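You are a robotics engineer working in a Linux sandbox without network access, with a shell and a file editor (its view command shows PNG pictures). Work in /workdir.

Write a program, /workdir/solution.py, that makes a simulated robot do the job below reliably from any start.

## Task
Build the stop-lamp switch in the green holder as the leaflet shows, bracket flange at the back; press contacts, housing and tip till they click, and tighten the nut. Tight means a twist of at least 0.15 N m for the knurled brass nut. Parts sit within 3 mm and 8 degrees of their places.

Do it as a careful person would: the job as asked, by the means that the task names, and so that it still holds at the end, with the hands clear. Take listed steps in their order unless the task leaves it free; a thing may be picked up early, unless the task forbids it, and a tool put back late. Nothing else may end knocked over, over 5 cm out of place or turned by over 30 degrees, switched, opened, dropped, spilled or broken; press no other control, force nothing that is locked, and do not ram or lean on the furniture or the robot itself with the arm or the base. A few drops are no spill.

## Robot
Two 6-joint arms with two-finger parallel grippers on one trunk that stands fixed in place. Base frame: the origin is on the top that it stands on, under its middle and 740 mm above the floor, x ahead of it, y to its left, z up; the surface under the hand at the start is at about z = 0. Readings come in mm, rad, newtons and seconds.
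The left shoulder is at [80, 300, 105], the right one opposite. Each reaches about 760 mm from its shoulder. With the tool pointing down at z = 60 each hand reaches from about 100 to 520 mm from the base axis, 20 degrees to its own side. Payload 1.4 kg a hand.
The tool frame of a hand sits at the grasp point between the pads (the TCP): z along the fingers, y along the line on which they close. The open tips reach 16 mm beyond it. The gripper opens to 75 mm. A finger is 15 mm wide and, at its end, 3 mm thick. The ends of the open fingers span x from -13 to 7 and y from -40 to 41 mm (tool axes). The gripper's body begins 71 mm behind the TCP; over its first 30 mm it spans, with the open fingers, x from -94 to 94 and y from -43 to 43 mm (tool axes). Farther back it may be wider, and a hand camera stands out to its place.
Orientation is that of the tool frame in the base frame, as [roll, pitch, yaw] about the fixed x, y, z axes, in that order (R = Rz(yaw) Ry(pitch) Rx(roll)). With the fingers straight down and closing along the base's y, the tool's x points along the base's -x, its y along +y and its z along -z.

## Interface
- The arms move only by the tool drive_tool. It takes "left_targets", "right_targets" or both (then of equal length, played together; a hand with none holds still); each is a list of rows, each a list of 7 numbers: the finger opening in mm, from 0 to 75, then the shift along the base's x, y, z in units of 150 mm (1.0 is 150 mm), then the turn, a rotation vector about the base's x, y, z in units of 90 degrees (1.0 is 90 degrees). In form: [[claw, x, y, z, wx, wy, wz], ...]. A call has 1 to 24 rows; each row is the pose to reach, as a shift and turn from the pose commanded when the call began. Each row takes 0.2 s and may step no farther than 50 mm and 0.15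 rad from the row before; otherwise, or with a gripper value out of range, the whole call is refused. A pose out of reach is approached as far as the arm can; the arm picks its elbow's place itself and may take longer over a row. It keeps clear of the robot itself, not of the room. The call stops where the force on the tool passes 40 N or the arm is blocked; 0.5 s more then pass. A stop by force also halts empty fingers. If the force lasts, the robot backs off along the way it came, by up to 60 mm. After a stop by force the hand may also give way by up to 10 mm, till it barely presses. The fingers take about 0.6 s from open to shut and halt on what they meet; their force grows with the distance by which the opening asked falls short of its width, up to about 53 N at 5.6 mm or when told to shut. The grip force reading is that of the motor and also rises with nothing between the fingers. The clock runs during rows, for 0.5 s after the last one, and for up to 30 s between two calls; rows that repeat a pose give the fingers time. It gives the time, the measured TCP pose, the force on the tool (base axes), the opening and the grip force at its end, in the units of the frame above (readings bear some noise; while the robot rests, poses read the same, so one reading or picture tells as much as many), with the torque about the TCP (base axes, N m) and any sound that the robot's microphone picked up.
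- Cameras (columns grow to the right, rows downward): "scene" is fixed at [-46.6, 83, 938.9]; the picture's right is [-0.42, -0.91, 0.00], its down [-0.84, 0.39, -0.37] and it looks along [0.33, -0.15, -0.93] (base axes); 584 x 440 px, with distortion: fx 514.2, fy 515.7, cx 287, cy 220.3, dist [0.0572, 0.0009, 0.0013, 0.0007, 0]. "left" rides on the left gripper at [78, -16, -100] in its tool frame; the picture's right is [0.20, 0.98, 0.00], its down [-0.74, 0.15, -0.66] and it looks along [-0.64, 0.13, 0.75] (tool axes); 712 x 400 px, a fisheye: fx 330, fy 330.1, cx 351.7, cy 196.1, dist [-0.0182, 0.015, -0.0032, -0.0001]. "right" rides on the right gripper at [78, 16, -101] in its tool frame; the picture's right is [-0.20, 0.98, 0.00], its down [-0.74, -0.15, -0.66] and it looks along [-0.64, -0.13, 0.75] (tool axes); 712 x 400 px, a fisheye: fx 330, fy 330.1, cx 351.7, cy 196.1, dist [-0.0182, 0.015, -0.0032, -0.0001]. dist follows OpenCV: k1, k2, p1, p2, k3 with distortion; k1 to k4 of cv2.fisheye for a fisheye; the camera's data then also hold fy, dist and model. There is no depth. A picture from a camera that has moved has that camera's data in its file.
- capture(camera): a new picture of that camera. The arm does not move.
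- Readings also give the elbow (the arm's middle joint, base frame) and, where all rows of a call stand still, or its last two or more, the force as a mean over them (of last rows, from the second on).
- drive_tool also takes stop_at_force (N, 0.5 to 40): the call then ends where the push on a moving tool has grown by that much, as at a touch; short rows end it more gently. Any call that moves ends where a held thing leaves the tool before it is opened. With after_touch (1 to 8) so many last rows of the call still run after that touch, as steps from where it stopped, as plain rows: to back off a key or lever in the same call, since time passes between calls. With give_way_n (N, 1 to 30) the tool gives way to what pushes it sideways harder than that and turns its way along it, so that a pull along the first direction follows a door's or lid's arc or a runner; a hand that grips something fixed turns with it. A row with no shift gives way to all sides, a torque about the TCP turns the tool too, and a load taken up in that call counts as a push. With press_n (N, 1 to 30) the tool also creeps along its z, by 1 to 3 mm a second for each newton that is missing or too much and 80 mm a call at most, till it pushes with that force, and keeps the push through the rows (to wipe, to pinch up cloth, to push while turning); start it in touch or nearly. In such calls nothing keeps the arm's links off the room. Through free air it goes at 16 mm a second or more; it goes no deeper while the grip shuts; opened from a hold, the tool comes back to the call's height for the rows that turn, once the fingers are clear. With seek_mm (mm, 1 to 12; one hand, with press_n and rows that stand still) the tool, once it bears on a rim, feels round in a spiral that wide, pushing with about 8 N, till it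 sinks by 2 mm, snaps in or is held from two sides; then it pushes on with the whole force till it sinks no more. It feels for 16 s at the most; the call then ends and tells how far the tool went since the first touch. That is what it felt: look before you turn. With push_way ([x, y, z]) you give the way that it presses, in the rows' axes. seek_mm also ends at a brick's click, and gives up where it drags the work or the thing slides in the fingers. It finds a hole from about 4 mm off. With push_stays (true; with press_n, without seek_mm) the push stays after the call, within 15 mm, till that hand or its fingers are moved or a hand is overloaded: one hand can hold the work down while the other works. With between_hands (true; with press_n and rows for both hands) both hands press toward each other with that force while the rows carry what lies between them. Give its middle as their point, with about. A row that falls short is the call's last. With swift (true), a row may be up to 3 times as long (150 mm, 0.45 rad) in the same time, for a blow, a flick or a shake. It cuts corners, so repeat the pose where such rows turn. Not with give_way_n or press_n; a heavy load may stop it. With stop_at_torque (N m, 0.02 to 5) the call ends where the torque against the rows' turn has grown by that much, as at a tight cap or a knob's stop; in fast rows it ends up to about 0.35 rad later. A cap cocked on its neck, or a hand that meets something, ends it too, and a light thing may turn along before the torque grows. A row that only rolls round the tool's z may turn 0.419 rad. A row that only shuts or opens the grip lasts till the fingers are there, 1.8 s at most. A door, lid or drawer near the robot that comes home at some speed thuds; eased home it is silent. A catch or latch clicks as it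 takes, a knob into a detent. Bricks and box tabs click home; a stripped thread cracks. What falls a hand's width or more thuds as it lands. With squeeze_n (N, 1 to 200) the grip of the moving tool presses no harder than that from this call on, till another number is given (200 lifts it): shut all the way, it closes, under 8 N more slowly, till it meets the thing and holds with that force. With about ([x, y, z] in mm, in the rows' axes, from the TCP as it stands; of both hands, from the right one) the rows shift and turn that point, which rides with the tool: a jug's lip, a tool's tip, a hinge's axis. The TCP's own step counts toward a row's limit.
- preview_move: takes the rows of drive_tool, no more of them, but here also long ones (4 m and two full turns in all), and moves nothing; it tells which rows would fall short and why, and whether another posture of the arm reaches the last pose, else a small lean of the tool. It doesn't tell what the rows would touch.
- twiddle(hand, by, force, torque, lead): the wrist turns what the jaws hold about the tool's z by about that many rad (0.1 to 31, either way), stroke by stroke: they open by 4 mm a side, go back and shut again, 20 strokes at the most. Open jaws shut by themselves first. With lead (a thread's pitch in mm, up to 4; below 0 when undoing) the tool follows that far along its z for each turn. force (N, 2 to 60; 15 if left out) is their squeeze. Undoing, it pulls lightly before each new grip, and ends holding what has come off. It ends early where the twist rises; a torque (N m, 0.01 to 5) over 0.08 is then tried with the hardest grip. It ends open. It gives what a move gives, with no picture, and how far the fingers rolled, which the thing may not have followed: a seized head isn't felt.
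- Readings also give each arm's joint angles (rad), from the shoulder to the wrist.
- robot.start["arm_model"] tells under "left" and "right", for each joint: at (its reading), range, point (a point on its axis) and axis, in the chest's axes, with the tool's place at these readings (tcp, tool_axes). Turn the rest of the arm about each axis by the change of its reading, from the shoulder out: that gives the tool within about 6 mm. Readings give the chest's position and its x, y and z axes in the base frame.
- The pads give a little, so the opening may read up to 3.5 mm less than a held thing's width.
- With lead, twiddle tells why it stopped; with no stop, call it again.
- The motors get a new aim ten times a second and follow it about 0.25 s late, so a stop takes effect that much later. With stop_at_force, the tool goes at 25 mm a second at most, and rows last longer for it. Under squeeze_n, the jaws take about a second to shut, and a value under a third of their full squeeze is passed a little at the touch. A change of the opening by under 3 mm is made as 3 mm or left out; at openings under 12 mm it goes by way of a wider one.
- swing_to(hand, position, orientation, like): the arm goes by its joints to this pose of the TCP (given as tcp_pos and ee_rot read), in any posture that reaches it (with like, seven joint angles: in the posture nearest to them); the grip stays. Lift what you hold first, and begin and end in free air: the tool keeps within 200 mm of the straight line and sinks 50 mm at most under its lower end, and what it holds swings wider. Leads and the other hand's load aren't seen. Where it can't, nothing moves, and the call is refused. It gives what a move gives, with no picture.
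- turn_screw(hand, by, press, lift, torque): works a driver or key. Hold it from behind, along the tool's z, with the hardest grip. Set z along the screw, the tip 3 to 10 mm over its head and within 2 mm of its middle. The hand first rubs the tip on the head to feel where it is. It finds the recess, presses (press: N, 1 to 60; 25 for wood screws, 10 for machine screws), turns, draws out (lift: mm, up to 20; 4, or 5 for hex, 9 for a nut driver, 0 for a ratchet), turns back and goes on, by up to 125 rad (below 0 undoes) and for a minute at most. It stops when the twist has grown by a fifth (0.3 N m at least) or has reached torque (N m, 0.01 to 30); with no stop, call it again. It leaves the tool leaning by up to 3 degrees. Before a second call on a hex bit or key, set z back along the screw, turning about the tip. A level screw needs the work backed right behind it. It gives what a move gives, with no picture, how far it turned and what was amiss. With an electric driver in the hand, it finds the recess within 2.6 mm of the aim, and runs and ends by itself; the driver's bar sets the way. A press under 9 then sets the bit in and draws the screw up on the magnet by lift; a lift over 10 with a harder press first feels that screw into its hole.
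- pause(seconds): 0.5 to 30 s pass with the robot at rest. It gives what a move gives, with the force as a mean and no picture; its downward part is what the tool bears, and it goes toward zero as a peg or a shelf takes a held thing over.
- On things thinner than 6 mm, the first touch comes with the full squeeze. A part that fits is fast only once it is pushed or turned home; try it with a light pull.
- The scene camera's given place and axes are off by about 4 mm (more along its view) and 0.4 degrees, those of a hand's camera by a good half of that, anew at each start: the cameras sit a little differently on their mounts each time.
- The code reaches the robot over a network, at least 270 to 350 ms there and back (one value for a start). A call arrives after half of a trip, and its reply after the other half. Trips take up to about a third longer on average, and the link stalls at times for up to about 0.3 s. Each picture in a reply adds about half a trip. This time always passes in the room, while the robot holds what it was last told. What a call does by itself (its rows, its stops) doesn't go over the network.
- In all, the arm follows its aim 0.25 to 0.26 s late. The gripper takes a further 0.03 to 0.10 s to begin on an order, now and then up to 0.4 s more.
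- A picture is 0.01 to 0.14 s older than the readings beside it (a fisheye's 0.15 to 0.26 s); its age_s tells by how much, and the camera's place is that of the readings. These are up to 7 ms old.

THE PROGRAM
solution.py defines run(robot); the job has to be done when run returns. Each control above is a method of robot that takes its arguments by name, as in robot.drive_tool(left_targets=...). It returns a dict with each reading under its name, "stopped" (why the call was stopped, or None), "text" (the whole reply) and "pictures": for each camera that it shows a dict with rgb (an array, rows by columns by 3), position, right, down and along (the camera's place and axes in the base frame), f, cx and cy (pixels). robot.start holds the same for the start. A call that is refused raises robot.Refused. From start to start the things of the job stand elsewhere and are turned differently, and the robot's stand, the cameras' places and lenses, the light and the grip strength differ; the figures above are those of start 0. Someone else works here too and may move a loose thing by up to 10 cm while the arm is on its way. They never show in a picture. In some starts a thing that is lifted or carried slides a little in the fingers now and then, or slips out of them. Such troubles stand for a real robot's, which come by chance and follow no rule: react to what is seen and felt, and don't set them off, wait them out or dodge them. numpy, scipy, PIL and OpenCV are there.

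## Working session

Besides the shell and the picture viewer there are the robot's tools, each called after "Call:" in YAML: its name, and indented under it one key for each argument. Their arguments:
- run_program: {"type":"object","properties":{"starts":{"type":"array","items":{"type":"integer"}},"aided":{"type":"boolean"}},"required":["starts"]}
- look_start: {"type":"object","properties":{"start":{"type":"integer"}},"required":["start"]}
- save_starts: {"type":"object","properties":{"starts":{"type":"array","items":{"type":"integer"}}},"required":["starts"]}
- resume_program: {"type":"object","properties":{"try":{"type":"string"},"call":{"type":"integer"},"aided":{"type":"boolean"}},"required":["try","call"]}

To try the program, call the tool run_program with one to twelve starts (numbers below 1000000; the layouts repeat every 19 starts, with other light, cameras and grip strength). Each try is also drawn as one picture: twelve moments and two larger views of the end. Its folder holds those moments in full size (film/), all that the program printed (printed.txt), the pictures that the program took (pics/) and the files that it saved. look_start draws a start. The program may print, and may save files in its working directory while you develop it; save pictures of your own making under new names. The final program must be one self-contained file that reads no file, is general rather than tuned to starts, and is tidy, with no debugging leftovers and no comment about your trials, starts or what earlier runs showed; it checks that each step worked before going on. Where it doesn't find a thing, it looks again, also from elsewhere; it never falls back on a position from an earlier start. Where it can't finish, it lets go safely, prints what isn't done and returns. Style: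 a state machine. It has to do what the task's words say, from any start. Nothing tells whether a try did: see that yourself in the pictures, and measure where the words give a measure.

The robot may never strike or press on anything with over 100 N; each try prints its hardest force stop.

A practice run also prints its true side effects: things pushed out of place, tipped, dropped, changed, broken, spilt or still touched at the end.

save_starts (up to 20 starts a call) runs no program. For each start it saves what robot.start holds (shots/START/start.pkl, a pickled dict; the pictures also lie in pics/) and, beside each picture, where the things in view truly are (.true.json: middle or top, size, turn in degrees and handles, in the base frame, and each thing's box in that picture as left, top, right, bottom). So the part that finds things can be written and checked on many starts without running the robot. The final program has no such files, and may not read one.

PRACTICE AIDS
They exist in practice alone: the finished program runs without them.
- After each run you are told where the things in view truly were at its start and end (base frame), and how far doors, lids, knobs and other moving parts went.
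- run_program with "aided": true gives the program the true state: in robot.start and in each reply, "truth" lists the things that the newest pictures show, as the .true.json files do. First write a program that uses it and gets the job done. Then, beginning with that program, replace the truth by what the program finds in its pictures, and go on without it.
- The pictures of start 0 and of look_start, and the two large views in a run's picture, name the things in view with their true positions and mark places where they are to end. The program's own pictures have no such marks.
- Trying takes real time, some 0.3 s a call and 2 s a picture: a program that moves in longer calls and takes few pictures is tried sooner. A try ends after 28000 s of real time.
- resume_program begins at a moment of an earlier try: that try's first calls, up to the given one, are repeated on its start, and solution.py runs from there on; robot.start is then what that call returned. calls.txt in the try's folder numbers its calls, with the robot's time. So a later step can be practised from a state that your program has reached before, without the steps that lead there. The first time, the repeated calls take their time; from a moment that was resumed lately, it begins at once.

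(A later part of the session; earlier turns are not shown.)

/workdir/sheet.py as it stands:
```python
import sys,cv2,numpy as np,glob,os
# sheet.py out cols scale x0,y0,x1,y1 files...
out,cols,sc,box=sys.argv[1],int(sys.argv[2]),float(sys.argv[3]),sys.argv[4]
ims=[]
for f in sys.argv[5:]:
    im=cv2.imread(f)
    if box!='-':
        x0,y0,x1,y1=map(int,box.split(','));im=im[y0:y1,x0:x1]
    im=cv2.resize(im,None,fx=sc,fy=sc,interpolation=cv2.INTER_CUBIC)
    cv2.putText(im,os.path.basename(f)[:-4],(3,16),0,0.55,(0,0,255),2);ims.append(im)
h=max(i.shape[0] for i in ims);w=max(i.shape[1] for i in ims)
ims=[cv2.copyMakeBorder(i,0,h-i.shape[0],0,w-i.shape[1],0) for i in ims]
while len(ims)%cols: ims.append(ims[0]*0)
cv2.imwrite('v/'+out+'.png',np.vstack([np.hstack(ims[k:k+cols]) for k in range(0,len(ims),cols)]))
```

```bash
cd /workdir && S=runs/027_start46/snap; python3 sheet.py a 4 0.8 - $S/0208*.jpg $S/0224*.jpg $S/0226*.jpg $S/0229*.jpg $S/0233*.jpg $S/0268*.jpg $S/0271*.jpg $S/0273*.jpg $S/0279*.jpg; cat src/f_find.py
```

```text
# ---------------------------------------------------------------------------- finding things

def lying_flat(shift, yaw):
    """Firmness of a pose that may slide and turn on the table."""
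    return stiffness([shift, shift, 0.05], [0.001, 0.001, yaw])


def blobs(view, tint, height, smallest, largest):
    """Places of the patches of a colour whose area, in mm^2 at that height, is in a range."""
    mask = np.uint8(view.tint(tint) > 0.5)
    _, _, stats, centres = cv2.connectedComponentsWithStats(mask)
    found = []
    for area, pixel in zip(stats[1:, 4], centres[1:]):
        if area >= 3 and view.ray(pixel)[2] < -0.35:
            point = view.at_height(pixel, height)
            if smallest <= area * (norm(point - view.eye) / view.focal[0]) ** 2 <= largest:
                found.append(point)
    return found


def holder_candidates(view):
    """Poses of the holder that the scene picture allows, the likeliest first."""
    fits = []
    for point in blobs(view, "green", 20, 400, 4500):
        if not 120 < point[0] < 520 or abs(point[1]) > 450:
            continue
        place = pose(point * [1, 1, 0])
        pixel = view.project(place[:3, 3])
        search = Search(view, pixel, 12, span_in(view, HOLDER, place))
        tries = [(*search.peak(search.edge_scores(HOLDER, place @ spun(Z, yaw))), yaw)
                 for yaw in np.arange(-45, 46, 5) * DEG]
        score, shift, yaw = max(tries, key=lambda t: t[0])
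        start = pose(view.at_height(pixel + shift, 0), turn(Z * yaw))
        fit = fit_thing([view], HOLDER, start, lying_flat(5, 0.1), reaches=NARROW)
        fits.append((score + fit.agreement, fit.pose))
    return sorted(fits, key=lambda f: -f[0])


def register(bench, view, names=("holder", "rack", "stand"), rough=False):
    """Fits a hand camera's pose to the fixtures in its picture; False if they don't show."""
    others = [thing for name, thing in bench.things.items() if name not in names] + bench.loads()
    fixtures = [bench.things[name] for name in names if name in bench.things]
    counts = [len(view.seen_edges(*thing, others)[0]) * (norm(thing[1][:3, 3] - view.eye) < 330)
              for thing in fixtures]
    if sum(counts) < 70 and not rough:
        return False
    clearest = fixtures[int(np.argmax(counts))]
    fixtures = [thing for thing, count in zip(fixtures, counts) if count or rough]
    prior, fits = view.pose, []
    for depth, radius in ((0, 56), (-7, 56), (7, 56)) if rough else ((0, 0), (0, 16), (-3, 16), (3, 16)):
        view.pose = shifted(prior, depth * unit(clearest[1][:3, 3] - prior[:3, 3]))
        if radius:
            aim_camera(view, *clearest, radius, np.arange(-8, 9, 2) * DEG if rough else (0,))
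        firmness = stiffness(12, 0.06) if rough else stiffness(2, 0.01)
        fits.append(fit_camera(view, fixtures, firmness, others, prior=None if rough else prior))
        if fits[-1].agreement > 0.78:
            break
    fit = max(fits, key=lambda f: f.agreement)
    view.registered = fit.agreement > 0.55 and fit.count > 70
    view.pose = fit.pose if view.registered else prior
    if fit.agreement < 0.72 or norm(gap(fit.pose, prior)[:3]) > 2.2: note("register", view.arm.side, len(fits), round(fit.agreement, 2), fit.count, show(gap(fit.pose, prior)))  # dev
    if view.registered:
        view.arm.learn(view, fit.information)
    return view.registered


def colour_of(bench, view, kind, name):
    """Where a picture has the kind's colour, where it is open, and where known things have it too."""
    known = [thing for key, thing in bench.things.items() if key != name]
    trunk = cv2.dilate(view.mask([thing for thing in known if thing[0] in (MAST, FOOT)]), np.ones((11, 11), np.uint8))
    opened = np.float32(1 - (cv2.dilate(view.mask(view.hands()) | trunk, np.ones((7, 7), np.uint8)) | view.blind))
    alike = view.mask(known, tint=kind.tint)
    if kind.tint == "white":
        alike |= view.mask(known, tint="grey")
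    alike = np.float32(cv2.dilate(alike, np.ones((3, 3), np.uint8)))
    return view.tint(kind.tint) * opened * (1 - alike), opened, alike


def seeds(bench, view, kind, name):
    """Places, at the height of the kind's middle, where a picture shows a patch that may be it."""
    colour = colour_of(bench, view, kind, name)[0]
    mask = cv2.morphologyEx(np.uint8(colour > 0.45), cv2.MORPH_CLOSE, np.ones((3, 3), np.uint8))
    _, _, stats, centres = cv2.connectedComponentsWithStats(mask)
    height, found = carry(kind.rests[0], kind.centre)[2], []
    for area, pixel in zip(stats[1:, 4], centres[1:]):
        if area < 6 or view.ray(pixel)[2] > -0.5:
            continue
        point = view.at_height(pixel, height)
        share = area / (view.scale_at(point) * kind.size) ** 2
        near = 10 < point[0] < bench.holder[0, 3] + 230 and -420 < point[1] - bench.holder[1, 3] < 350
        if 0.035 < share < 1.6 and near and not bench.floor.beyond[bench.floor.cell(point)]:
            found.append(point)
    return found


def view_merit(view, kind, point):
    """How well a picture shows a thing at a place: large, from above and uncovered."""
    ring = point + kind.size / 2 * np.array([[0, 0, 0], [1, 0, 0], [-1, 0, 0], [0, 1, 0], [0, -1, 0]])
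    free = view.shows(view.project(ring), 6) & ~view.hidden(ring, (), 2)
    steep = -unit(point - view.eye)[2]
    return view.scale_at(point) * free[0] * free.mean() ** 3 * min(1, 1.4 * steep) ** 2


class Finder:
    """Tries poses of one thing on the part of a picture around a point."""

    def __init__(self, bench, view, kind, name, point, radius):
        self.bench, self.view, self.kind, self.name = bench, view, kind, name
        self.pixel, scale = view.project(point), view.scale_at(point)
        self.search = Search(view, self.pixel, radius * scale + 2, 0.75 * kind.size * scale + 12)
        colour, opened, self.alike = colour_of(bench, view, kind, name)
        self.colour, self.opened = self.search.cut(colour), self.search.cut(opened * (1 - self.alike))
        self.others = bench.near(point, 90, skip=(name,))

    def fill(self, place):
        return self.search.fill_scores(self.kind.shape, place, self.kind.tint, self.colour, self.opened)

    def slide(self, place):
        """The best score of a pose slid over its level, and that pose."""
        score, shift = self.search.peak(self.search.edge_scores(self.kind.shape, place) + 0.6 * self.fill(place))
        middle = carry(place, self.kind.centre)
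        return score, shifted(place, self.view.at_height(self.view.project(middle) + shift, middle[2]) - middle)

    def judge(self, place):
        """Fits a pose to the edges; its score from 0 to 1 and the fitted pose."""
        firmness = stiffness([3, 3, 0.03], self.kind.play(place, 0.001), pivot=place[:3, :3] @ self.kind.centre)
        place = fit_thing([self.view], self.kind.shape, place, firmness, self.others, (4, 3, 2.2, 1.6, 1.6)).pose
        return self.score(place), place

    def score(self, place):
        """How well a pose explains the picture, from 0 to 1."""
        middle = carry(place, self.kind.centre)
        shift = np.round(self.view.project(middle) - self.pixel).astype(int).clip(-self.search.radius, self.search.radius)
        centred = shifted(place, self.view.at_depth(self.view.project(middle) - shift, middle) - middle)
        fill = self.fill(centred)[shift[1] + self.search.radius, shift[0] + self.search.radius]
        outline = self.view.mask([(self.kind.shape, place)])
        share = 0.45 * (1 - (outline * self.alike).sum() / (outline.sum() + 1))
        score = (0.55 * self.own_edges(place) + share * fill) / (0.6 + 0.89 * share)
        housed = any(norm(carry(home, self.kind.centre) - middle) < 9 for home in homes(self.bench, self.kind))
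        inside = 0 if housed else -self.bench.distance(carry(place, self.kind.shape.skin(3)), (self.name,), 0)
        return float(score * min(1, 0.3 + self.setting(outline)) * np.clip(1.2 - 0.2 * inside, 0.4, 1))

    def own_edges(self, place):
        """The share of a pose's edges that the picture shows, other than those of known things."""
        view = self.view
        points, tangents = view.seen_edges(self.kind.shape, place, self.others)
        if len(points) < 4:
            return 0.0
        pixels, normals, _ = view.outline(place, points, tangents)
        offsets, contrast = view.find_edges(pixels, normals, 1.6)
        shown = ((contrast - 3) / 9).clip(0, 1) * (np.abs(offsets) < 0.8)
        known, across = self.known_edges
        apart = pixels[:, None] - known
        beside = (np.abs((apart * across).sum(axis=2)) < 1.3) & (np.linalg.norm(apart, axis=2) < 3.5)
        explained = (beside & (np.abs(normals @ across.T) > 0.95)).any(axis=1)
        return shown[~explained].sum() / max(25, len(points) - 0.5 * explained.sum())

    def known_edges(self):
        """Pixels and normals of the edges of the things round about."""
        found = [(np.zeros((0, 2)),) * 2]
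        for thing in self.others:
            points, tangents = self.view.seen_edges(*thing, [other for other in self.others if other[1] is not thing[1]])
            found += [self.view.outline(thing[1], points, tangents)[:2]] if len(points) else []
        return [np.vstack(column) for column in zip(*found)]

    def setting(self, outline):
        """How much of what lies round an outline is table, or known things."""
        view = self.view
        ring = cv2.dilate(outline, np.ones((15, 15), np.uint8)) > cv2.dilate(outline, np.ones((5, 5), np.uint8))
        known = cv2.dilate(view.mask(self.others + view.hands()), np.ones((5, 5), np.uint8)) | view.blind
        return np.maximum(view.tint("table"), known)[ring].sum() / (ring.sum() + 1)

    def refind(self, place):
        return self.judge(self.slide(place)[1])

    def best(self, rests, levels=None):
        """The best of all turns of some rests, on the table or on a fixture."""
        tries = []
        for rest in rests:
            height = carry(rest, self.kind.centre)[2]
            for level in self.levels(height) if levels is None else levels:
                foot = self.view.at_height(self.pixel, level + height) - height * Z
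                tries += [self.slide(pose(foot, turn(Z * yaw)) @ rest) for yaw in self.kind.yaws(rest)]
        tries.sort(key=lambda t: -t[0])
        return max((self.judge(place) for _, place in tries[:4]), key=lambda t: t[0])

    def levels(self, height):
        levels = {0.0}
        for level in (0, 8, 20):
            top = self.bench.support(self.view.at_height(self.pixel, level + height))
            if abs(top - level) < 7:
                levels.add(round(top, 1))
        return levels


def homes(bench, kind):
    """Poses on the fixtures that are made for a kind of part."""
    rack, stand = (bench.things.get(name, (None, None))[1] for name in ("rack", "stand"))
    places = {"contact": [(rack, (0, y, 6)) for y in (-42, -4, 4, 42)],
              "plunger": [(rack, (0, y, 14.9)) for y in (-37.3, 37.3)],
              "washer": [(stand, (0, -32.3, 17))] + [(stand, (0, y, 4.9)) for y in (-12, -4, 4, 11)]}
    return [shifted(fixture, fixture[:3, :3] @ point) for key, entries in places.items() if KINDS[key] is kind
            for fixture, point in entries if fixture is not None]


def clusters(bench, views, kind, name):
    """One point for each place where the pictures show the kind's colour."""
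    points = [(view_merit(view, kind, point), point) for view in views for point in seeds(bench, view, kind, name)]
    kept = []
    for merit, point in sorted(points, key=lambda p: -p[0]):
        if merit > 0.3 and all(norm(point - other) > 4 + 0.25 * kind.size for other in kept):
            kept.append(point)
    return kept


def sighting(bench, views, kind, name, point, attempt):
    """The pose that attempt(finder) gives near a point, scored in the two pictures that show it best."""
    ranked = sorted(views, key=lambda view: -view_merit(view, kind, point))[:2]
    ranked = [view for view in ranked if view_merit(view, kind, point) > 0.3]
    if not ranked:
        return 0.0, None
    score, place = attempt(Finder(bench, ranked[0], kind, name, point, 3 + 0.25 * kind.size))
    if len(ranked) > 1 and score > 0.25:
        second = Finder(bench, ranked[1], kind, name, carry(place, kind.centre), 2.5).refind(place)[0]
        areas = [share * view.mask([(kind.shape, place)]).sum() + 1 for share, view in zip((0.6, 0.4), ranked)]
        score = np.average([score, second], weights=areas)
    return score, place


def overhang(bench, kind, name, place):
    """How far the middle of a thing lies beyond the points at which it touches the table and other things."""
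    skin, middle = carry(place, kind.shape.skin(2)), carry(place, kind.centre)
    gaps = [shape.distance(carry(inverse(at), skin)) for shape, at in bench.near(middle, kind.size, (name,))]
    touching = skin[np.min(gaps + [skin[:, 2]], axis=0) < 2.2]
    if len(touching) == 0:
        return kind.size
    return max(0, -cv2.pointPolygonTest(cv2.convexHull(np.float32(touching[:, :2])), tuple(middle[:2]), True))


def leaning(bench, views, kind, name, point):
    """The best pose with any tilt that two pictures allow near a point, and its score."""
    finders = [Finder(bench, view, kind, name, point, 6 + 0.25 * kind.size) for view in views]
    downs, tries = [], []
    for index, height in enumerate(np.linspace(-0.99, 0.99, 80)):
        down = np.r_[np.sqrt(1 - height ** 2) * turn(Z * 2.4 * index)[:2, 0], height]
        if any(angle_between(twin[:3, :3] @ down, other) < 14 * DEG for twin in kind.twins(24) for other in downs):
            continue
        downs.append(down)
        for yaw in np.arange(18) * 20 * DEG:
            rotation = turn(Z * yaw) @ turn_onto(down, -Z)
            scores, places = zip(*(finder.slide(pose(point - rotation @ kind.centre, rotation)) for finder in finders))
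            middle, apart = meeting([view.eye for view in views], [carry(place, kind.centre) for place in places])
            tries.append((sum(scores) - 0.04 * apart, pose(middle - rotation @ kind.centre, rotation)))
    found = []
    for _, start in sorted(tries, key=lambda t: -t[0])[:14]:
        firmness = stiffness(2, 0.12, pivot=start[:3, :3] @ kind.centre)
        place = hunt(views, kind, start, firmness, finders[0].others).pose
        place = shifted(place, max(0, -carry(place, kind.corners)[:, 2].min()) * Z)
        score = np.mean([finder.score(place) for finder in finders])
        found.append((score - 0.025 * overhang(bench, kind, name, place), place))
    return max(found, key=lambda f: f[0])


def at_home(bench, views, kind, name, home):
    point = carry(home, kind.centre)
    broadside = [view for view in views if not kind.shape.sheets or abs(unit(point - view.eye) @ home[:3, 1]) > 0.2]
    return sighting(bench, broadside or views, kind, name, point, lambda finder: finder.refind(home))


def candidates(bench, views, kind, name, rests, levels=None):
    return [sighting(bench, views, kind, name, point, lambda finder: finder.best(rests, levels))
            for point in clusters(bench, views, kind, name)]


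def locate_fixture(bench, views, name):
    """The pose of the rack or the stand that best fits all pictures of it, or None."""
    kind, fits = KINDS[name], []
    for score, place in sorted(candidates(bench, views, kind, name, [pose()], [0.0]), key=lambda f: -f[0])[:4]:
        if score > 0.5:
            place = pose(place[:3, 3] * [1, 1, 0], turn(Z * heading(place[:3, 0])))
            near = [view for view in views if view.registered and view_merit(view, kind, place[:3, 3]) > 0.4]
            if near:
                clearest = max(near, key=lambda view: view_merit(view, kind, place[:3, 3]))
                place = Finder(bench, clearest, kind, name, carry(place, kind.centre), 9).slide(place)[1]
                fits.append(fit_thing(near, kind.shape, place, lying_flat(4, 0.05), bench.near(place[:3, 3], 150)))
    note("fixture", name, [(round(f.agreement, 2), f.count, show_pose(bench, f.pose)) for f in fits])  # dev
    fit = max(fits, key=lambda f: f.agreement, default=None)
    return fit.pose if fit is not None and fit.agreement > 0.45 else None


def locate(bench, views, kind, name, rests):
    """The (score, pose) pairs that the pictures offer for a part, the best first."""
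    twins = [place[:3, 3] for key, (shape, place) in bench.things.items() if key != name and shape is kind.shape]

    def ranked(found):
        return sorted((f for f in found if f[0] > 0 and all(norm(f[1][:3, 3] - twin) > 8 for twin in twins)),
                      key=lambda f: -f[0])

    found = ranked(at_home(bench, views, kind, name, home) for home in homes(bench, kind))
    if not found or found[0][0] < 0.62:
        found = ranked(found + candidates(bench, views, kind, name, rests))
    note("locate", name, len(found), [(round(s, 2), show_pose(bench, p)) for s, p in found[:3]])  # dev
    return found
```

View /workdir/v/a.png

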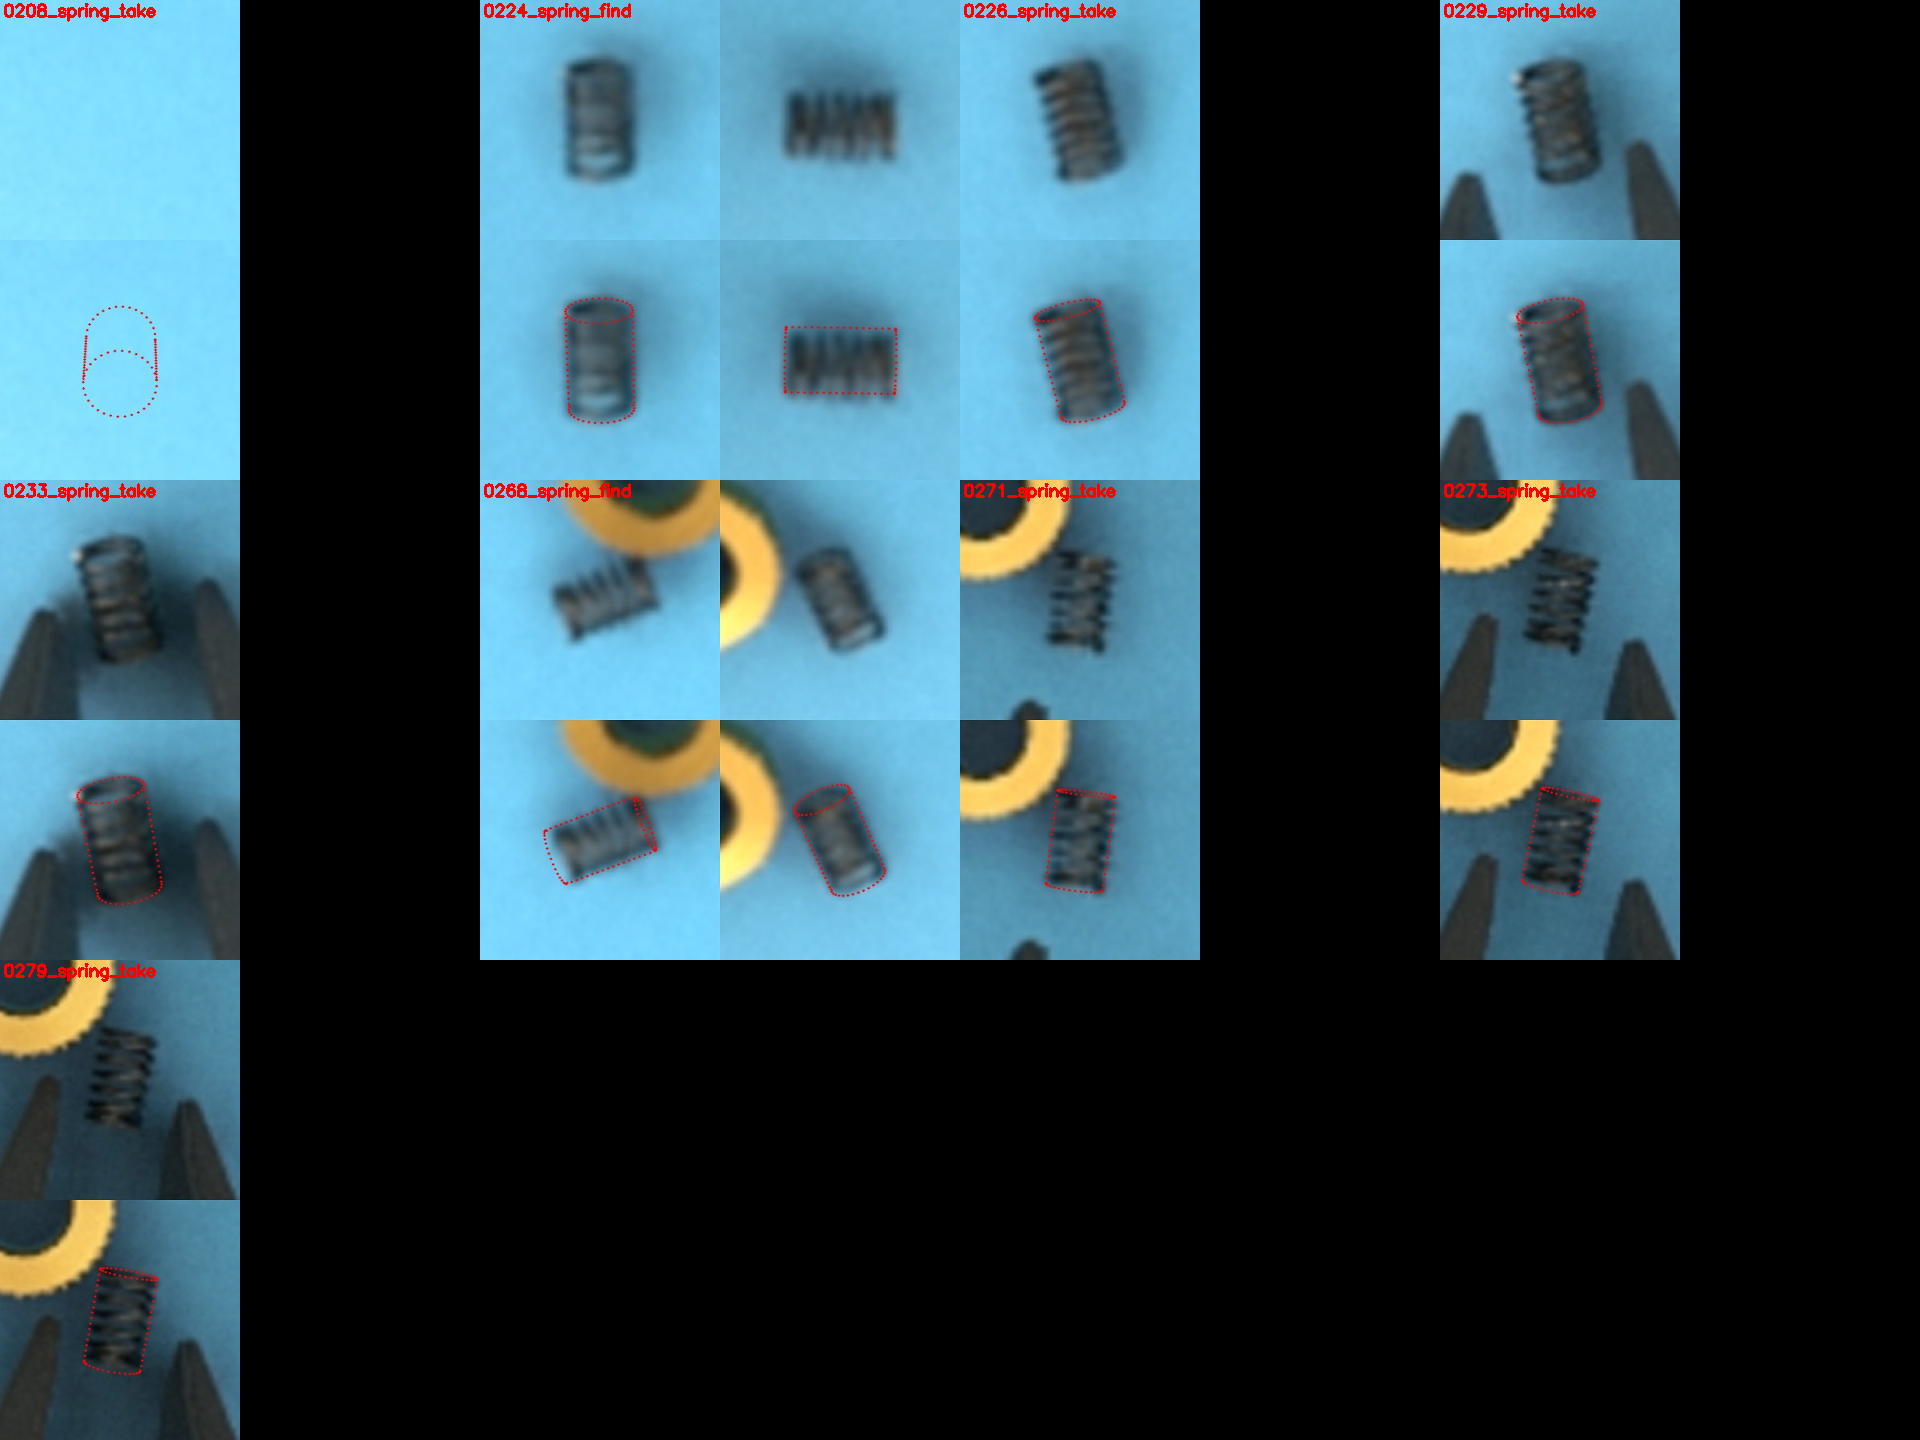

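```bash
cd /workdir
W=330 ./lg 027 61 | sed -n '/== find housing/,/== insert housing/p' | grep -v "check\|audit" | head -50; W=250 ./lg 027 43 | sed -n '/== insert spring/,/== find slider/p' | head -40; sed -n 1,244p src/a_geometry.py | grep -n "def \|class "
```

```text
[336] == find housing t=582 cpu=67 mem=282
[336] way 5.9 389 83 {right <-44.6 -297.8 -0.0 t0 y152> c1.4 lean30 cl152 w28 o37 d0.0 tip[ 0.   1.6 20.7]} {right <-0.0 -0.5 24.8 t0 y0> c4.5 lean30 cl0 w28 o33 d0.0 tip[ 0.   1.6 20.7]}
[339] sight 0.54 False (-0.4 -3.3 1.1 | 0.1 0.2 0.2)
[340] take 37.5 (0.0 -0.2 0.2 | 0.0 -0.1 0.0)
[341] sight 0.52 False (0.7 0.1 -0.1 | -0.5 -0.3 0.1)
[342] take 1.0 (-1.1 0.1 0.2 | 0.2 0.2 0.1)
[343] sight 0.39 False (-0.9 1.0 1.7 | -0.1 0.0 0.1)
[343] TROUBLE take it isn't where it was
[343] == recover housing t=597 cpu=68 mem=282
[352] register right 1 0.84 880 (-2.0 0.9 -0.4 | -0.1 -0.6 0.2)
[352] == find housing t=621 cpu=70 mem=282
[354] locate housing 1 [(0.76, '<-43.8 -300.3 -0.0 t0 y152>')]
[358] inspect housing 0.77 <-43.1 -298.2 -0.0 t0 y152>
[358] way 8.4 17248 105 {right <-43.1 -298.2 -0.0 t0 y152> c3.9 lean30 cl152 w28 o37 d0.0 tip[ 0.   1.6 20.7]} {right <-0.0 -0.5 24.8 t0 y0> c4.5 lean30 cl0 w28 o33 d0.0 tip[ 0.   1.6 20.7]}
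[361] sight 0.53 False (-0.9 -1.0 0.2 | -0.0 -0.1 0.3)
[363] take 37.5 (-0.4 0.9 -0.3 | 0.1 -0.1 -0.4)
[364] sight 0.5 False (-0.3 -1.1 0.8 | -0.1 0.1 -0.1)
[365] take 1.0 (0.5 0.4 0.4 | 0.1 0.2 0.0)
[366] sight 0.36 False (-1.0 -0.2 1.4 | -0.2 0.1 -0.2)
[366] TROUBLE take it isn't where it was
[366] == recover housing t=655 cpu=77 mem=282
[372] == find housing t=667 cpu=78 mem=282
[374] locate housing 1 [(0.75, '<-42.9 -300.5 -0.0 t0 y152>')]
[378] inspect housing 0.77 <-43.1 -298.2 -0.0 t0 y152>
[378] way 10.9 17248 132 {right <-43.1 -298.2 -0.0 t0 y152> c6.4 lean30 cl152 w28 o37 d0.0 tip[ 0.   1.6 20.7]} {right <-0.0 -0.5 24.8 t0 y0> c4.5 lean30 cl0 w28 o33 d0.0 tip[ 0.   1.6 20.7]}
[381] sight 0.53 False (-1.5 -1.4 0.5 | -0.0 -0.3 0.6)
[383] take 37.5 (-1.4 -0.7 -0.1 | 0.1 0.3 -0.1)
[384] sight 0.51 False (0.3 0.1 0.5 | -0.2 -0.1 -0.2)
[385] take 1.0 (-0.1 -1.2 0.0 | 0.1 -0.3 0.2)
[386] sight 0.37 False (-1.0 -1.0 0.9 | -0.3 0.3 -0.1)
[386] TROUBLE take it isn't where it was
[386] == recover housing t=701 cpu=84 mem=282
[393] == find housing t=720 cpu=86 mem=282
[395] locate housing 1 [(0.73, '<-44.2 -300.3 -0.0 t0 y153>')]
[399] inspect housing 0.77 <-43.1 -298.3 -0.0 t0 y152>
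[399] way 12.5 17248 173 {right <-43.1 -298.3 -0.0 t0 y-28> c7.4 lean7 cl122 w12 o21 d0.0 tip[ 0.1  0.2 40.4]} {right <-197.2 58.9 0.0 t0 y40> c5.1 lean8 cl-170 w12 o17 d0.0 tip[ 0.1  0.2 40.4]} {right <-197.2 58.9 0.0 t0 y40> c0.0 lean0 cl130 w34 o43 d0.0 tip[ 0.8  0.  20.5]} {right <-0.0 -0.5 24.8 t0 y0> c0.0 lean0 cl90 w34 o3
[401] sight 0.67 True (-0.2 0.6 1.1 | -0.3 0.1 0.0)
[403] take 16.1 (0.2 0.2 -0.8 | 0.1 0.1 0.0)
[404] sight 0.64 True (-0.1 0.1 0.7 | 0.0 -0.0 -0.1)
[405] take 1.0 (-0.1 0.1 -0.4 | 0.1 -0.0 0.3)
[406] sight 0.61 True (0.1 0.1 0.6 | 0.0 -0.2 0.1)
[409] take 0.0 (0.5 0.3 -0.2 | -0.0 0.2 0.2)
[410] shut 10.4 11.6 42.1
[412] weigh 1 0.82 0.68 264 (0.1 0.2 -0.2 | -0.2 -0.3 -0.1) 10.4
[412] carry {right <-197.2 58.9 0.0 t0 y40> c5.1 lean8 cl-170 w12 o17 d0.0 tip[ 0.1  0.2 40.4]}
[412] == put_down housing t=761 cpu=93 mem=282
[414] weigh 1 0.78 0.8 264 (-0.1 0.0 -0.1 | -0.0 -0.3 -0.2) 10.4
[418] moves 6:1.1,-1.4,-0.7(6N) 4:0.0,-1.0,0.8(8N)
[418] == find housing t=776 cpu=94 mem=282
[418] way 0.0 621 2 {right <-197.2 58.9 0.0 t0 y40> c0.0 lean0 cl130 w34 o43 d0.0 tip[ 0.8  0.  20.5]} {right <-0.0 -0.5 24.8 t0 y0> c0.0 lean0 cl90 w34 o39 d0.0 tip[ 0.8  0.  20.5]}
[215] == insert spring t=383 cpu=61 mem=285
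[218] moves 43:0.6,-0.1,0.5
[218] host base 0.79 245 (0.1 0.0 0.0 | 0.2 0.0 -0.1)
[218] weigh 2 0.71 0.45 26 (-0.1 -0.1 0.1 | 0.1 -0.4 0.0) 7.7
[225] moves 42:-0.1,-0.5,0.1 41:-0.4,-0.8,-1.4 40:-0.3,-0.4,-0.7 39:0.3,-0.6,-0.9 38:0.1,-0.7,-0.2 37:0.1,-1.0,0.5(4N) 35:-0.3,-0.9,1.3(8N)
[225] stall 0 -2.2
[228] moves 43:-0.1,-0.6,0.6
[228] host base 0.78 236 (-0.1 -0.0 -0.0 | 0.1 -0.0 -0.0)
[228] weigh 2 0.73 0.54 23 (0.1 -0.0 0.0 | -0.2 -0.1 0.0) 7.7
[237] moves 41:0.2,0.8,0.8 40:1.0,-0.7,0.2 39:-0.3,-0.6,-1.0 38:-0.3,-0.6,-0.0 37:0.4,0.2,-0.7 36:0.2,-0.1,-0.1(6N) 35:0.2,-0.1,0.6(5N) 34:0.1,-0.5,1.5(10N) 34:0.5,-1.0,1.9(8N)
[237] sunk to (0.5 -1.0 6.7 | -0.4 -0.2 0.0)
[243] moves 33:-0.1,-1.2,2.7(6N) 33:0.9,-1.1,2.9(4N) 33:1.5,-2.0,2.6 33:-0.1,-1.8,2.3(4N) 33:-0.1,-2.3,2.3(4N) 33:-0.6,-0.1,2.7(7N)
[243] TROUBLE insert it stops short of its seat
[243] == recover spring t=416 cpu=62 mem=285
[247] moves 67:0.1,-1.6,0.2 74:0.8,-1.7,0.6 80:0.7,-1.9,0.6
[247] carry {right <0.5 -0.4 29.0 t0 y180> c1.6 lean0 cl180 w8 o13 d4.5 tip[ 0.  -0.8  9.2]}
[250] host base 0.8 272 (-0.1 0.0 -0.0 | 0.0 -0.1 0.0)
[250] weigh 2 0.88 0.7 26 (-0.1 0.1 0.1 | 0.1 1.0 -0.0) 7.7
[251] moves 48:-0.2,1.3,1.1
[251] == insert spring t=427 cpu=62 mem=285
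[254] moves 43:-0.6,0.1,-0.8
[254] host base 0.79 247 (0.0 0.0 -0.0 | 0.1 0.0 -0.0)
[254] weigh 2 0.62 0.51 26 (-0.2 0.0 0.1 | -0.1 -0.9 -0.0) 7.7
[261] moves 41:-0.7,0.2,0.3 40:0.7,-0.5,-1.3 39:0.1,-0.4,-0.2 38:0.2,0.4,-0.4 37:0.4,-0.1,0.2 36:0.8,0.1,1.1 35:0.1,0.3,1.7(8N)
[261] stall 0 -1.8
[264] moves 43:-0.4,-0.3,0.4
[264] host base 0.79 234 (0.0 0.0 -0.0 | 0.0 0.0 0.0)
[264] weigh 2 0.81 0.62 27 (0.1 -0.1 0.1 | 0.3 0.7 0.0) 7.7
[272] moves 41:1.1,-0.3,0.0 40:-0.3,0.5,0.1 39:-0.5,1.4,-1.3 38:-0.2,1.2,-0.8 36:-1.1,0.9,-1.0 35:-0.8,0.7,-0.4 34:-0.5,0.8,-0.7 34:-0.3,0.9,-0.1
[272] sunk to (-0.3 0.9 4.4 | 0.1 0.2 0.2)
[276] check spring 0.81 0.52 56 (-0.2 0.0 -0.3 | -0.9 0.5 -0.0) <0.2 -0.4 28.7 t1 y-0>
[276] == find slider t=454 cpu=63 mem=285
24:def turn(vector):
28:def rotvec(matrix):
32:def pose(position=(0, 0, 0), rotation=None):
40:def spun(axis, angle):
44:def inverse(t):
48:def carry(t, points):
52:def shifted(t, shift):
56:def nudged(t, step):
61:def gap(t, reference):
66:def norm(vector):
70:def unit(vectors):
75:def angle_between(a, b):
79:def heading(vector):
83:def wrap(angle, period=2 * np.pi):
87:def turn_onto(a, b):
92:def meeting(eyes, points):
100:def stiffness(shift, twist, axes=np.eye(3), pivot=(0, 0, 0)):
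111:class Shape:
116:    def __init__(self, spacing=1.2):
127:    def line(self, a, b):
135:    def path(self, corners):
140:    def rim(self, dx, dy, z, at=(0, 0)):
145:    def ring(self, diameter, z, at=(0, 0)):
153:    def solid(self, corners, tint=None):
161:    def box(self, dx, dy, z0, z1, tint=None, at=(0, 0), rims=(0, 1)):
170:    def cone(self, d0, d1, z0, z1, tint=None, at=(0, 0), rims=(0, 1)):
179:    def sheet(self, corners, thickness):
184:    def edges(self, eye):
204:    def first_hits(self, starts, end, grow):
217:    def hides(self, points, eye, grow=-0.08):
220:    def skin(self, spacing):
234:    def coloured(self, tint):
241:    def distance(self, points):
```

```bash
cd /workdir && S=runs/027_start61/snap; python3 sheet.py a 4 1 - $S/0339*.jpg $S/0341*.jpg $S/0343*.jpg $S/0366*.jpg; sed -n 1,200p src/b_vision.py
```

```text
# ---------------------------------------------------------------------------- pictures

def band(values, low, high, soft):
    return (np.minimum(values - low, high - values) / soft + 0.5).clip(0, 1)


def tint_maps(rgb):
    """For each colour of the bench, how surely each pixel has it."""
    logs = np.log(rgb + 4)
    red, blue = logs[..., 0] - logs[..., 1], logs[..., 2] - logs[..., 1]
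    table = band(red, -0.9, -0.36, 0.08) * band(blue, 0.06, 0.34, 0.06) * band(logs[..., 1], 3.5, 9, 0.3)
    level = np.median(logs[..., 1][table > 0.5]) if (table > 0.5).any() else 4.9
    bright = logs.max(axis=2) - level
    plain = band(red, -0.33, 0.25, 0.1) * band(blue, -0.28, 0.28, 0.1)
    maps = {"table": table,
            "green": band(red, -2, -0.2, 0.1) * band(blue, -2, -0.08, 0.1),
            "blue": band(blue, 0.42, 9, 0.1) * band(bright, -1.5, 9, 0.3),
            "yellow": band(red, -0.14, 0.55, 0.1) * band(blue, -9, -0.2, 0.1) * band(bright, -1.7, 9, 0.3),
            "red": band(red, 0.55, 9, 0.15),
            "white": plain * band(bright, -0.45, 9, 0.3),
            "grey": plain * band(bright, -1.1, 9, 0.3),
            "dark": np.maximum(band(red, -0.7, 0.3, 0.1) * band(blue, -0.25, 0.4, 0.1), bright < -1.6)
            * band(bright, -9, -0.75, 0.5)}
    return {name: np.uint8(255 * image) for name, image in maps.items()}


@functools.lru_cache(maxsize=4)
def smoothed(view):
    return cv2.GaussianBlur(view.rgb.astype(np.float32), (0, 0), 0.6)


class View:
    """One picture with its lens, its camera's pose and the things that may hide others."""

    def __init__(self, picture):
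        self.rgb = np.ascontiguousarray(picture["rgb"])
        self.focal = np.array([picture["f"], picture.get("fy", picture["f"])])
        self.middle = np.array([picture["cx"], picture["cy"]])
        self.dist = np.asarray(picture.get("dist", np.zeros(5)), float)
        self.fisheye = picture.get("model") == "fisheye"
        axes = np.array([picture[key] for key in ("right", "down", "along")], float).T
        self.pose = pose(picture["position"], Rotation.from_matrix(axes).as_matrix())
        dark = (smoothed(self).max(axis=2) < 14).astype(np.uint8)
        rows, columns = np.indices(dark.shape)
        outer = np.hypot(columns - self.middle[0], rows - self.middle[1]) > 0.95 * self.focal[0]
        self.blind = cv2.dilate(dark * outer, np.ones((9, 9), np.uint8))
        self.hand, self.other_hands = [], []
        self.arm, self.joints, self.registered = None, None, False
        self.tints = tint_maps(smoothed(self))

    def tint(self, name):
        return self.tints[name] / np.float32(255)

    @property
    def eye(self):
        return self.pose[:3, 3]

    def project(self, points):
        local = (np.asarray(points, float) - self.eye) @ self.pose[:3, :3]
        x, y, z = local[..., 0], local[..., 1], local[..., 2]
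        k = self.dist
        if self.fisheye:
            radius = np.hypot(x, y) + 1e-9
            angle = np.arctan2(radius, z).clip(None, 1.6)
            s = angle * angle
            gain = angle * (1 + s * (k[0] + s * (k[1] + s * (k[2] + s * k[3])))) / radius
            a, b = gain * x, gain * y
        else:
            x, y = x / np.maximum(z, 1), y / np.maximum(z, 1)
            s = x * x + y * y
            gain = 1 + s * (k[0] + s * (k[1] + s * k[4]))
            a = x * gain + 2 * k[2] * x * y + k[3] * (s + 2 * x * x)
            b = y * gain + k[2] * (s + 2 * y * y) + 2 * k[3] * x * y
        return np.stack([a, b], axis=-1) * self.focal + self.middle

    def ray(self, pixel):
        lens = np.array([[self.focal[0], 0, self.middle[0]], [0, self.focal[1], self.middle[1]],
                         [0, 0, 1]])
        pixels = np.asarray(pixel, float).reshape(-1, 1, 2)
        undo = cv2.fisheye.undistortPoints if self.fisheye else cv2.undistortPoints
        flat = undo(pixels, lens, self.dist).reshape(-1, 2)
        rays = unit(np.c_[flat, np.ones(len(flat))]) @ self.pose[:3, :3].T
        return rays.reshape(np.shape(pixel)[:-1] + (3,))

    def at_height(self, pixel, height):
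        ray = self.ray(pixel)
        return self.eye + ray * ((height - self.eye[2]) / ray[..., 2:])

    def at_depth(self, pixel, point):
        return self.eye + self.ray(pixel) * norm(point - self.eye)

    def shows(self, pixels, margin=4):
        rows, columns = self.blind.shape
        inside = ((pixels > margin) & (pixels < [columns - 1 - margin, rows - 1 - margin])).all(-1)
        cells = np.where(inside[..., None], pixels, 0).round().astype(int)
        return inside & (self.blind[cells[..., 1], cells[..., 0]] == 0)

    def hidden(self, points, others, grow=0.8):
        """Which points the hands or the other things cover."""
        result = np.zeros(len(points), bool)
        for shape, place in self.hands() + list(others):
            back = inverse(place)
            result |= shape.hides(carry(back, points), carry(back, self.eye), grow)
        return result

    def mask(self, things, corner=(0, 0), size=None, tint=None):
        """The pixels that things cover, or only their solids of one colour."""
        image = np.zeros(self.blind.shape if size is None else (size, size), np.uint8)
        for shape, place in things:
            for corners, own in zip(shape.corners, shape.tints):
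                world = carry(place, corners)
                world = world[(world - self.eye) @ self.pose[:3, 2] > 0.15 * np.linalg.norm(world - self.eye, axis=1)]
                if len(world) > 2 and tint in (None, own):
                    hull = cv2.convexHull(np.int32((self.project(world) - corner) * 8))
                    cv2.fillConvexPoly(image, hull, 1, shift=3)
        return image

    def hands(self):
        return [(shape, self.pose @ place) for shape, place in self.hand] + self.other_hands

    def scale_at(self, point):
        """Pixels per mm."""
        return self.focal[0] / norm(point - self.eye)

    def seen_edges(self, shape, place, others=()):
        """Edge points and tangents of a shape, in its own frame, that this picture shows."""
        eye = carry(inverse(place), self.eye)
        points, tangents = shape.edges(eye)
        keep = ~shape.hides(points, eye) & self.shows(self.project(carry(place, points)))
        points, tangents = points[keep], tangents[keep]
        keep = ~self.hidden(carry(place, points), others)
        return points[keep], tangents[keep]

    def outline(self, place, points, tangents):
        """Pixels of edge points, the edges' normals there and how little they are shortened."""
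        world = carry(place, points)
        pixels = self.project(world)
        along = (self.project(world + 0.1 * tangents @ place[:3, :3].T) - pixels) * 10
        full = self.focal[0] / np.linalg.norm(world - self.eye, axis=1)
        length = np.linalg.norm(along, axis=1) / full
        along = unit(along)
        return pixels, np.c_[-along[:, 1], along[:, 0]], length.clip(0, 1)

    def find_edges(self, pixels, normals, reach):
        """For each pixel, the offset along its normal to the likeliest edge, and its contrast."""
        steps = np.arange(-np.ceil(reach) - 1.5, np.ceil(reach) + 1.6, 0.5)
        line = pixels[:, None] + steps[:, None] * normals[:, None]
        side = np.c_[normals[:, 1], -normals[:, 0]][:, None]
        profile = sum(sample(smoothed(self), line + offset * side) for offset in (-1, 0, 1)) / 3
        slope = np.linalg.norm(profile[:, 2:] - profile[:, :-2], axis=2)
        before, here, after = slope[:, :-2], slope[:, 1:-1], slope[:, 2:]
        places = steps[2:-2]
        merit = np.sqrt(here) * ((here >= before) & (here > after))
        merit = merit * np.exp(-0.5 * np.square(places / (0.75 * reach)))
        rows, best = np.arange(len(pixels)), merit.argmax(axis=1)
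        a, b, c = before[rows, best], here[rows, best], after[rows, best]
        offsets = places[best] + (0.25 * (c - a) / np.maximum(2 * b - a - c, 1e-6)).clip(-.3, .3)
        return offsets, b * (merit[rows, best] > 0)


def sample(image, pixels):
    pixels = np.asarray(pixels, np.float32)
    return cv2.remap(image, pixels[..., 0], pixels[..., 1], cv2.INTER_CUBIC,
                     borderMode=cv2.BORDER_REPLICATE)


def lonely(pixels, normals):
    """Weights that fall for edge points with another, parallel edge right beside them."""
    weights = np.ones(len(pixels))
    a, b = cKDTree(pixels).query_pairs(3.2, output_type="ndarray").T
    across = np.abs(((pixels[a] - pixels[b]) * normals[a]).sum(axis=1))
    close = (np.abs((normals[a] * normals[b]).sum(axis=1)) > 0.9) & (across > 0.5) & (across < 2.4)
    weights[a[close]] = weights[b[close]] = 0.2
    return weights


def edge_terms(view, place, points, tangents, reach):
    """Misfit (px) of each edge point, its weight, and its slope against a move of the point."""
    pixels, normals, length = view.outline(place, points, tangents)
    offsets, contrast = view.find_edges(pixels, normals, reach)
    world = carry(place, points)
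    slopes = np.stack([((view.project(world + 0.05 * axis) - pixels) * normals).sum(axis=1) * 20
                       for axis in (X, Y, Z)], axis=1)
    clear = ((contrast - 3) / 9).clip(0, 1)
    weights = clear * length * lonely(pixels, normals) / (1 + np.square(offsets / (0.3 * reach))) ** 2
    return world, offsets, weights, slopes, clear


class Fit:
    """The outcome of a fit: the pose, what the edges alone tell of it and how well they agree."""

    def __init__(self, place, information, agreement, count):
        self.pose, self.information = place, information
        self.agreement, self.count = agreement, count


EDGE_NOISE = 0.9
WIDE, NARROW = (7, 5, 4, 3, 2.2, 1.6, 1.6), (3, 2.2, 1.6, 1.6)
```

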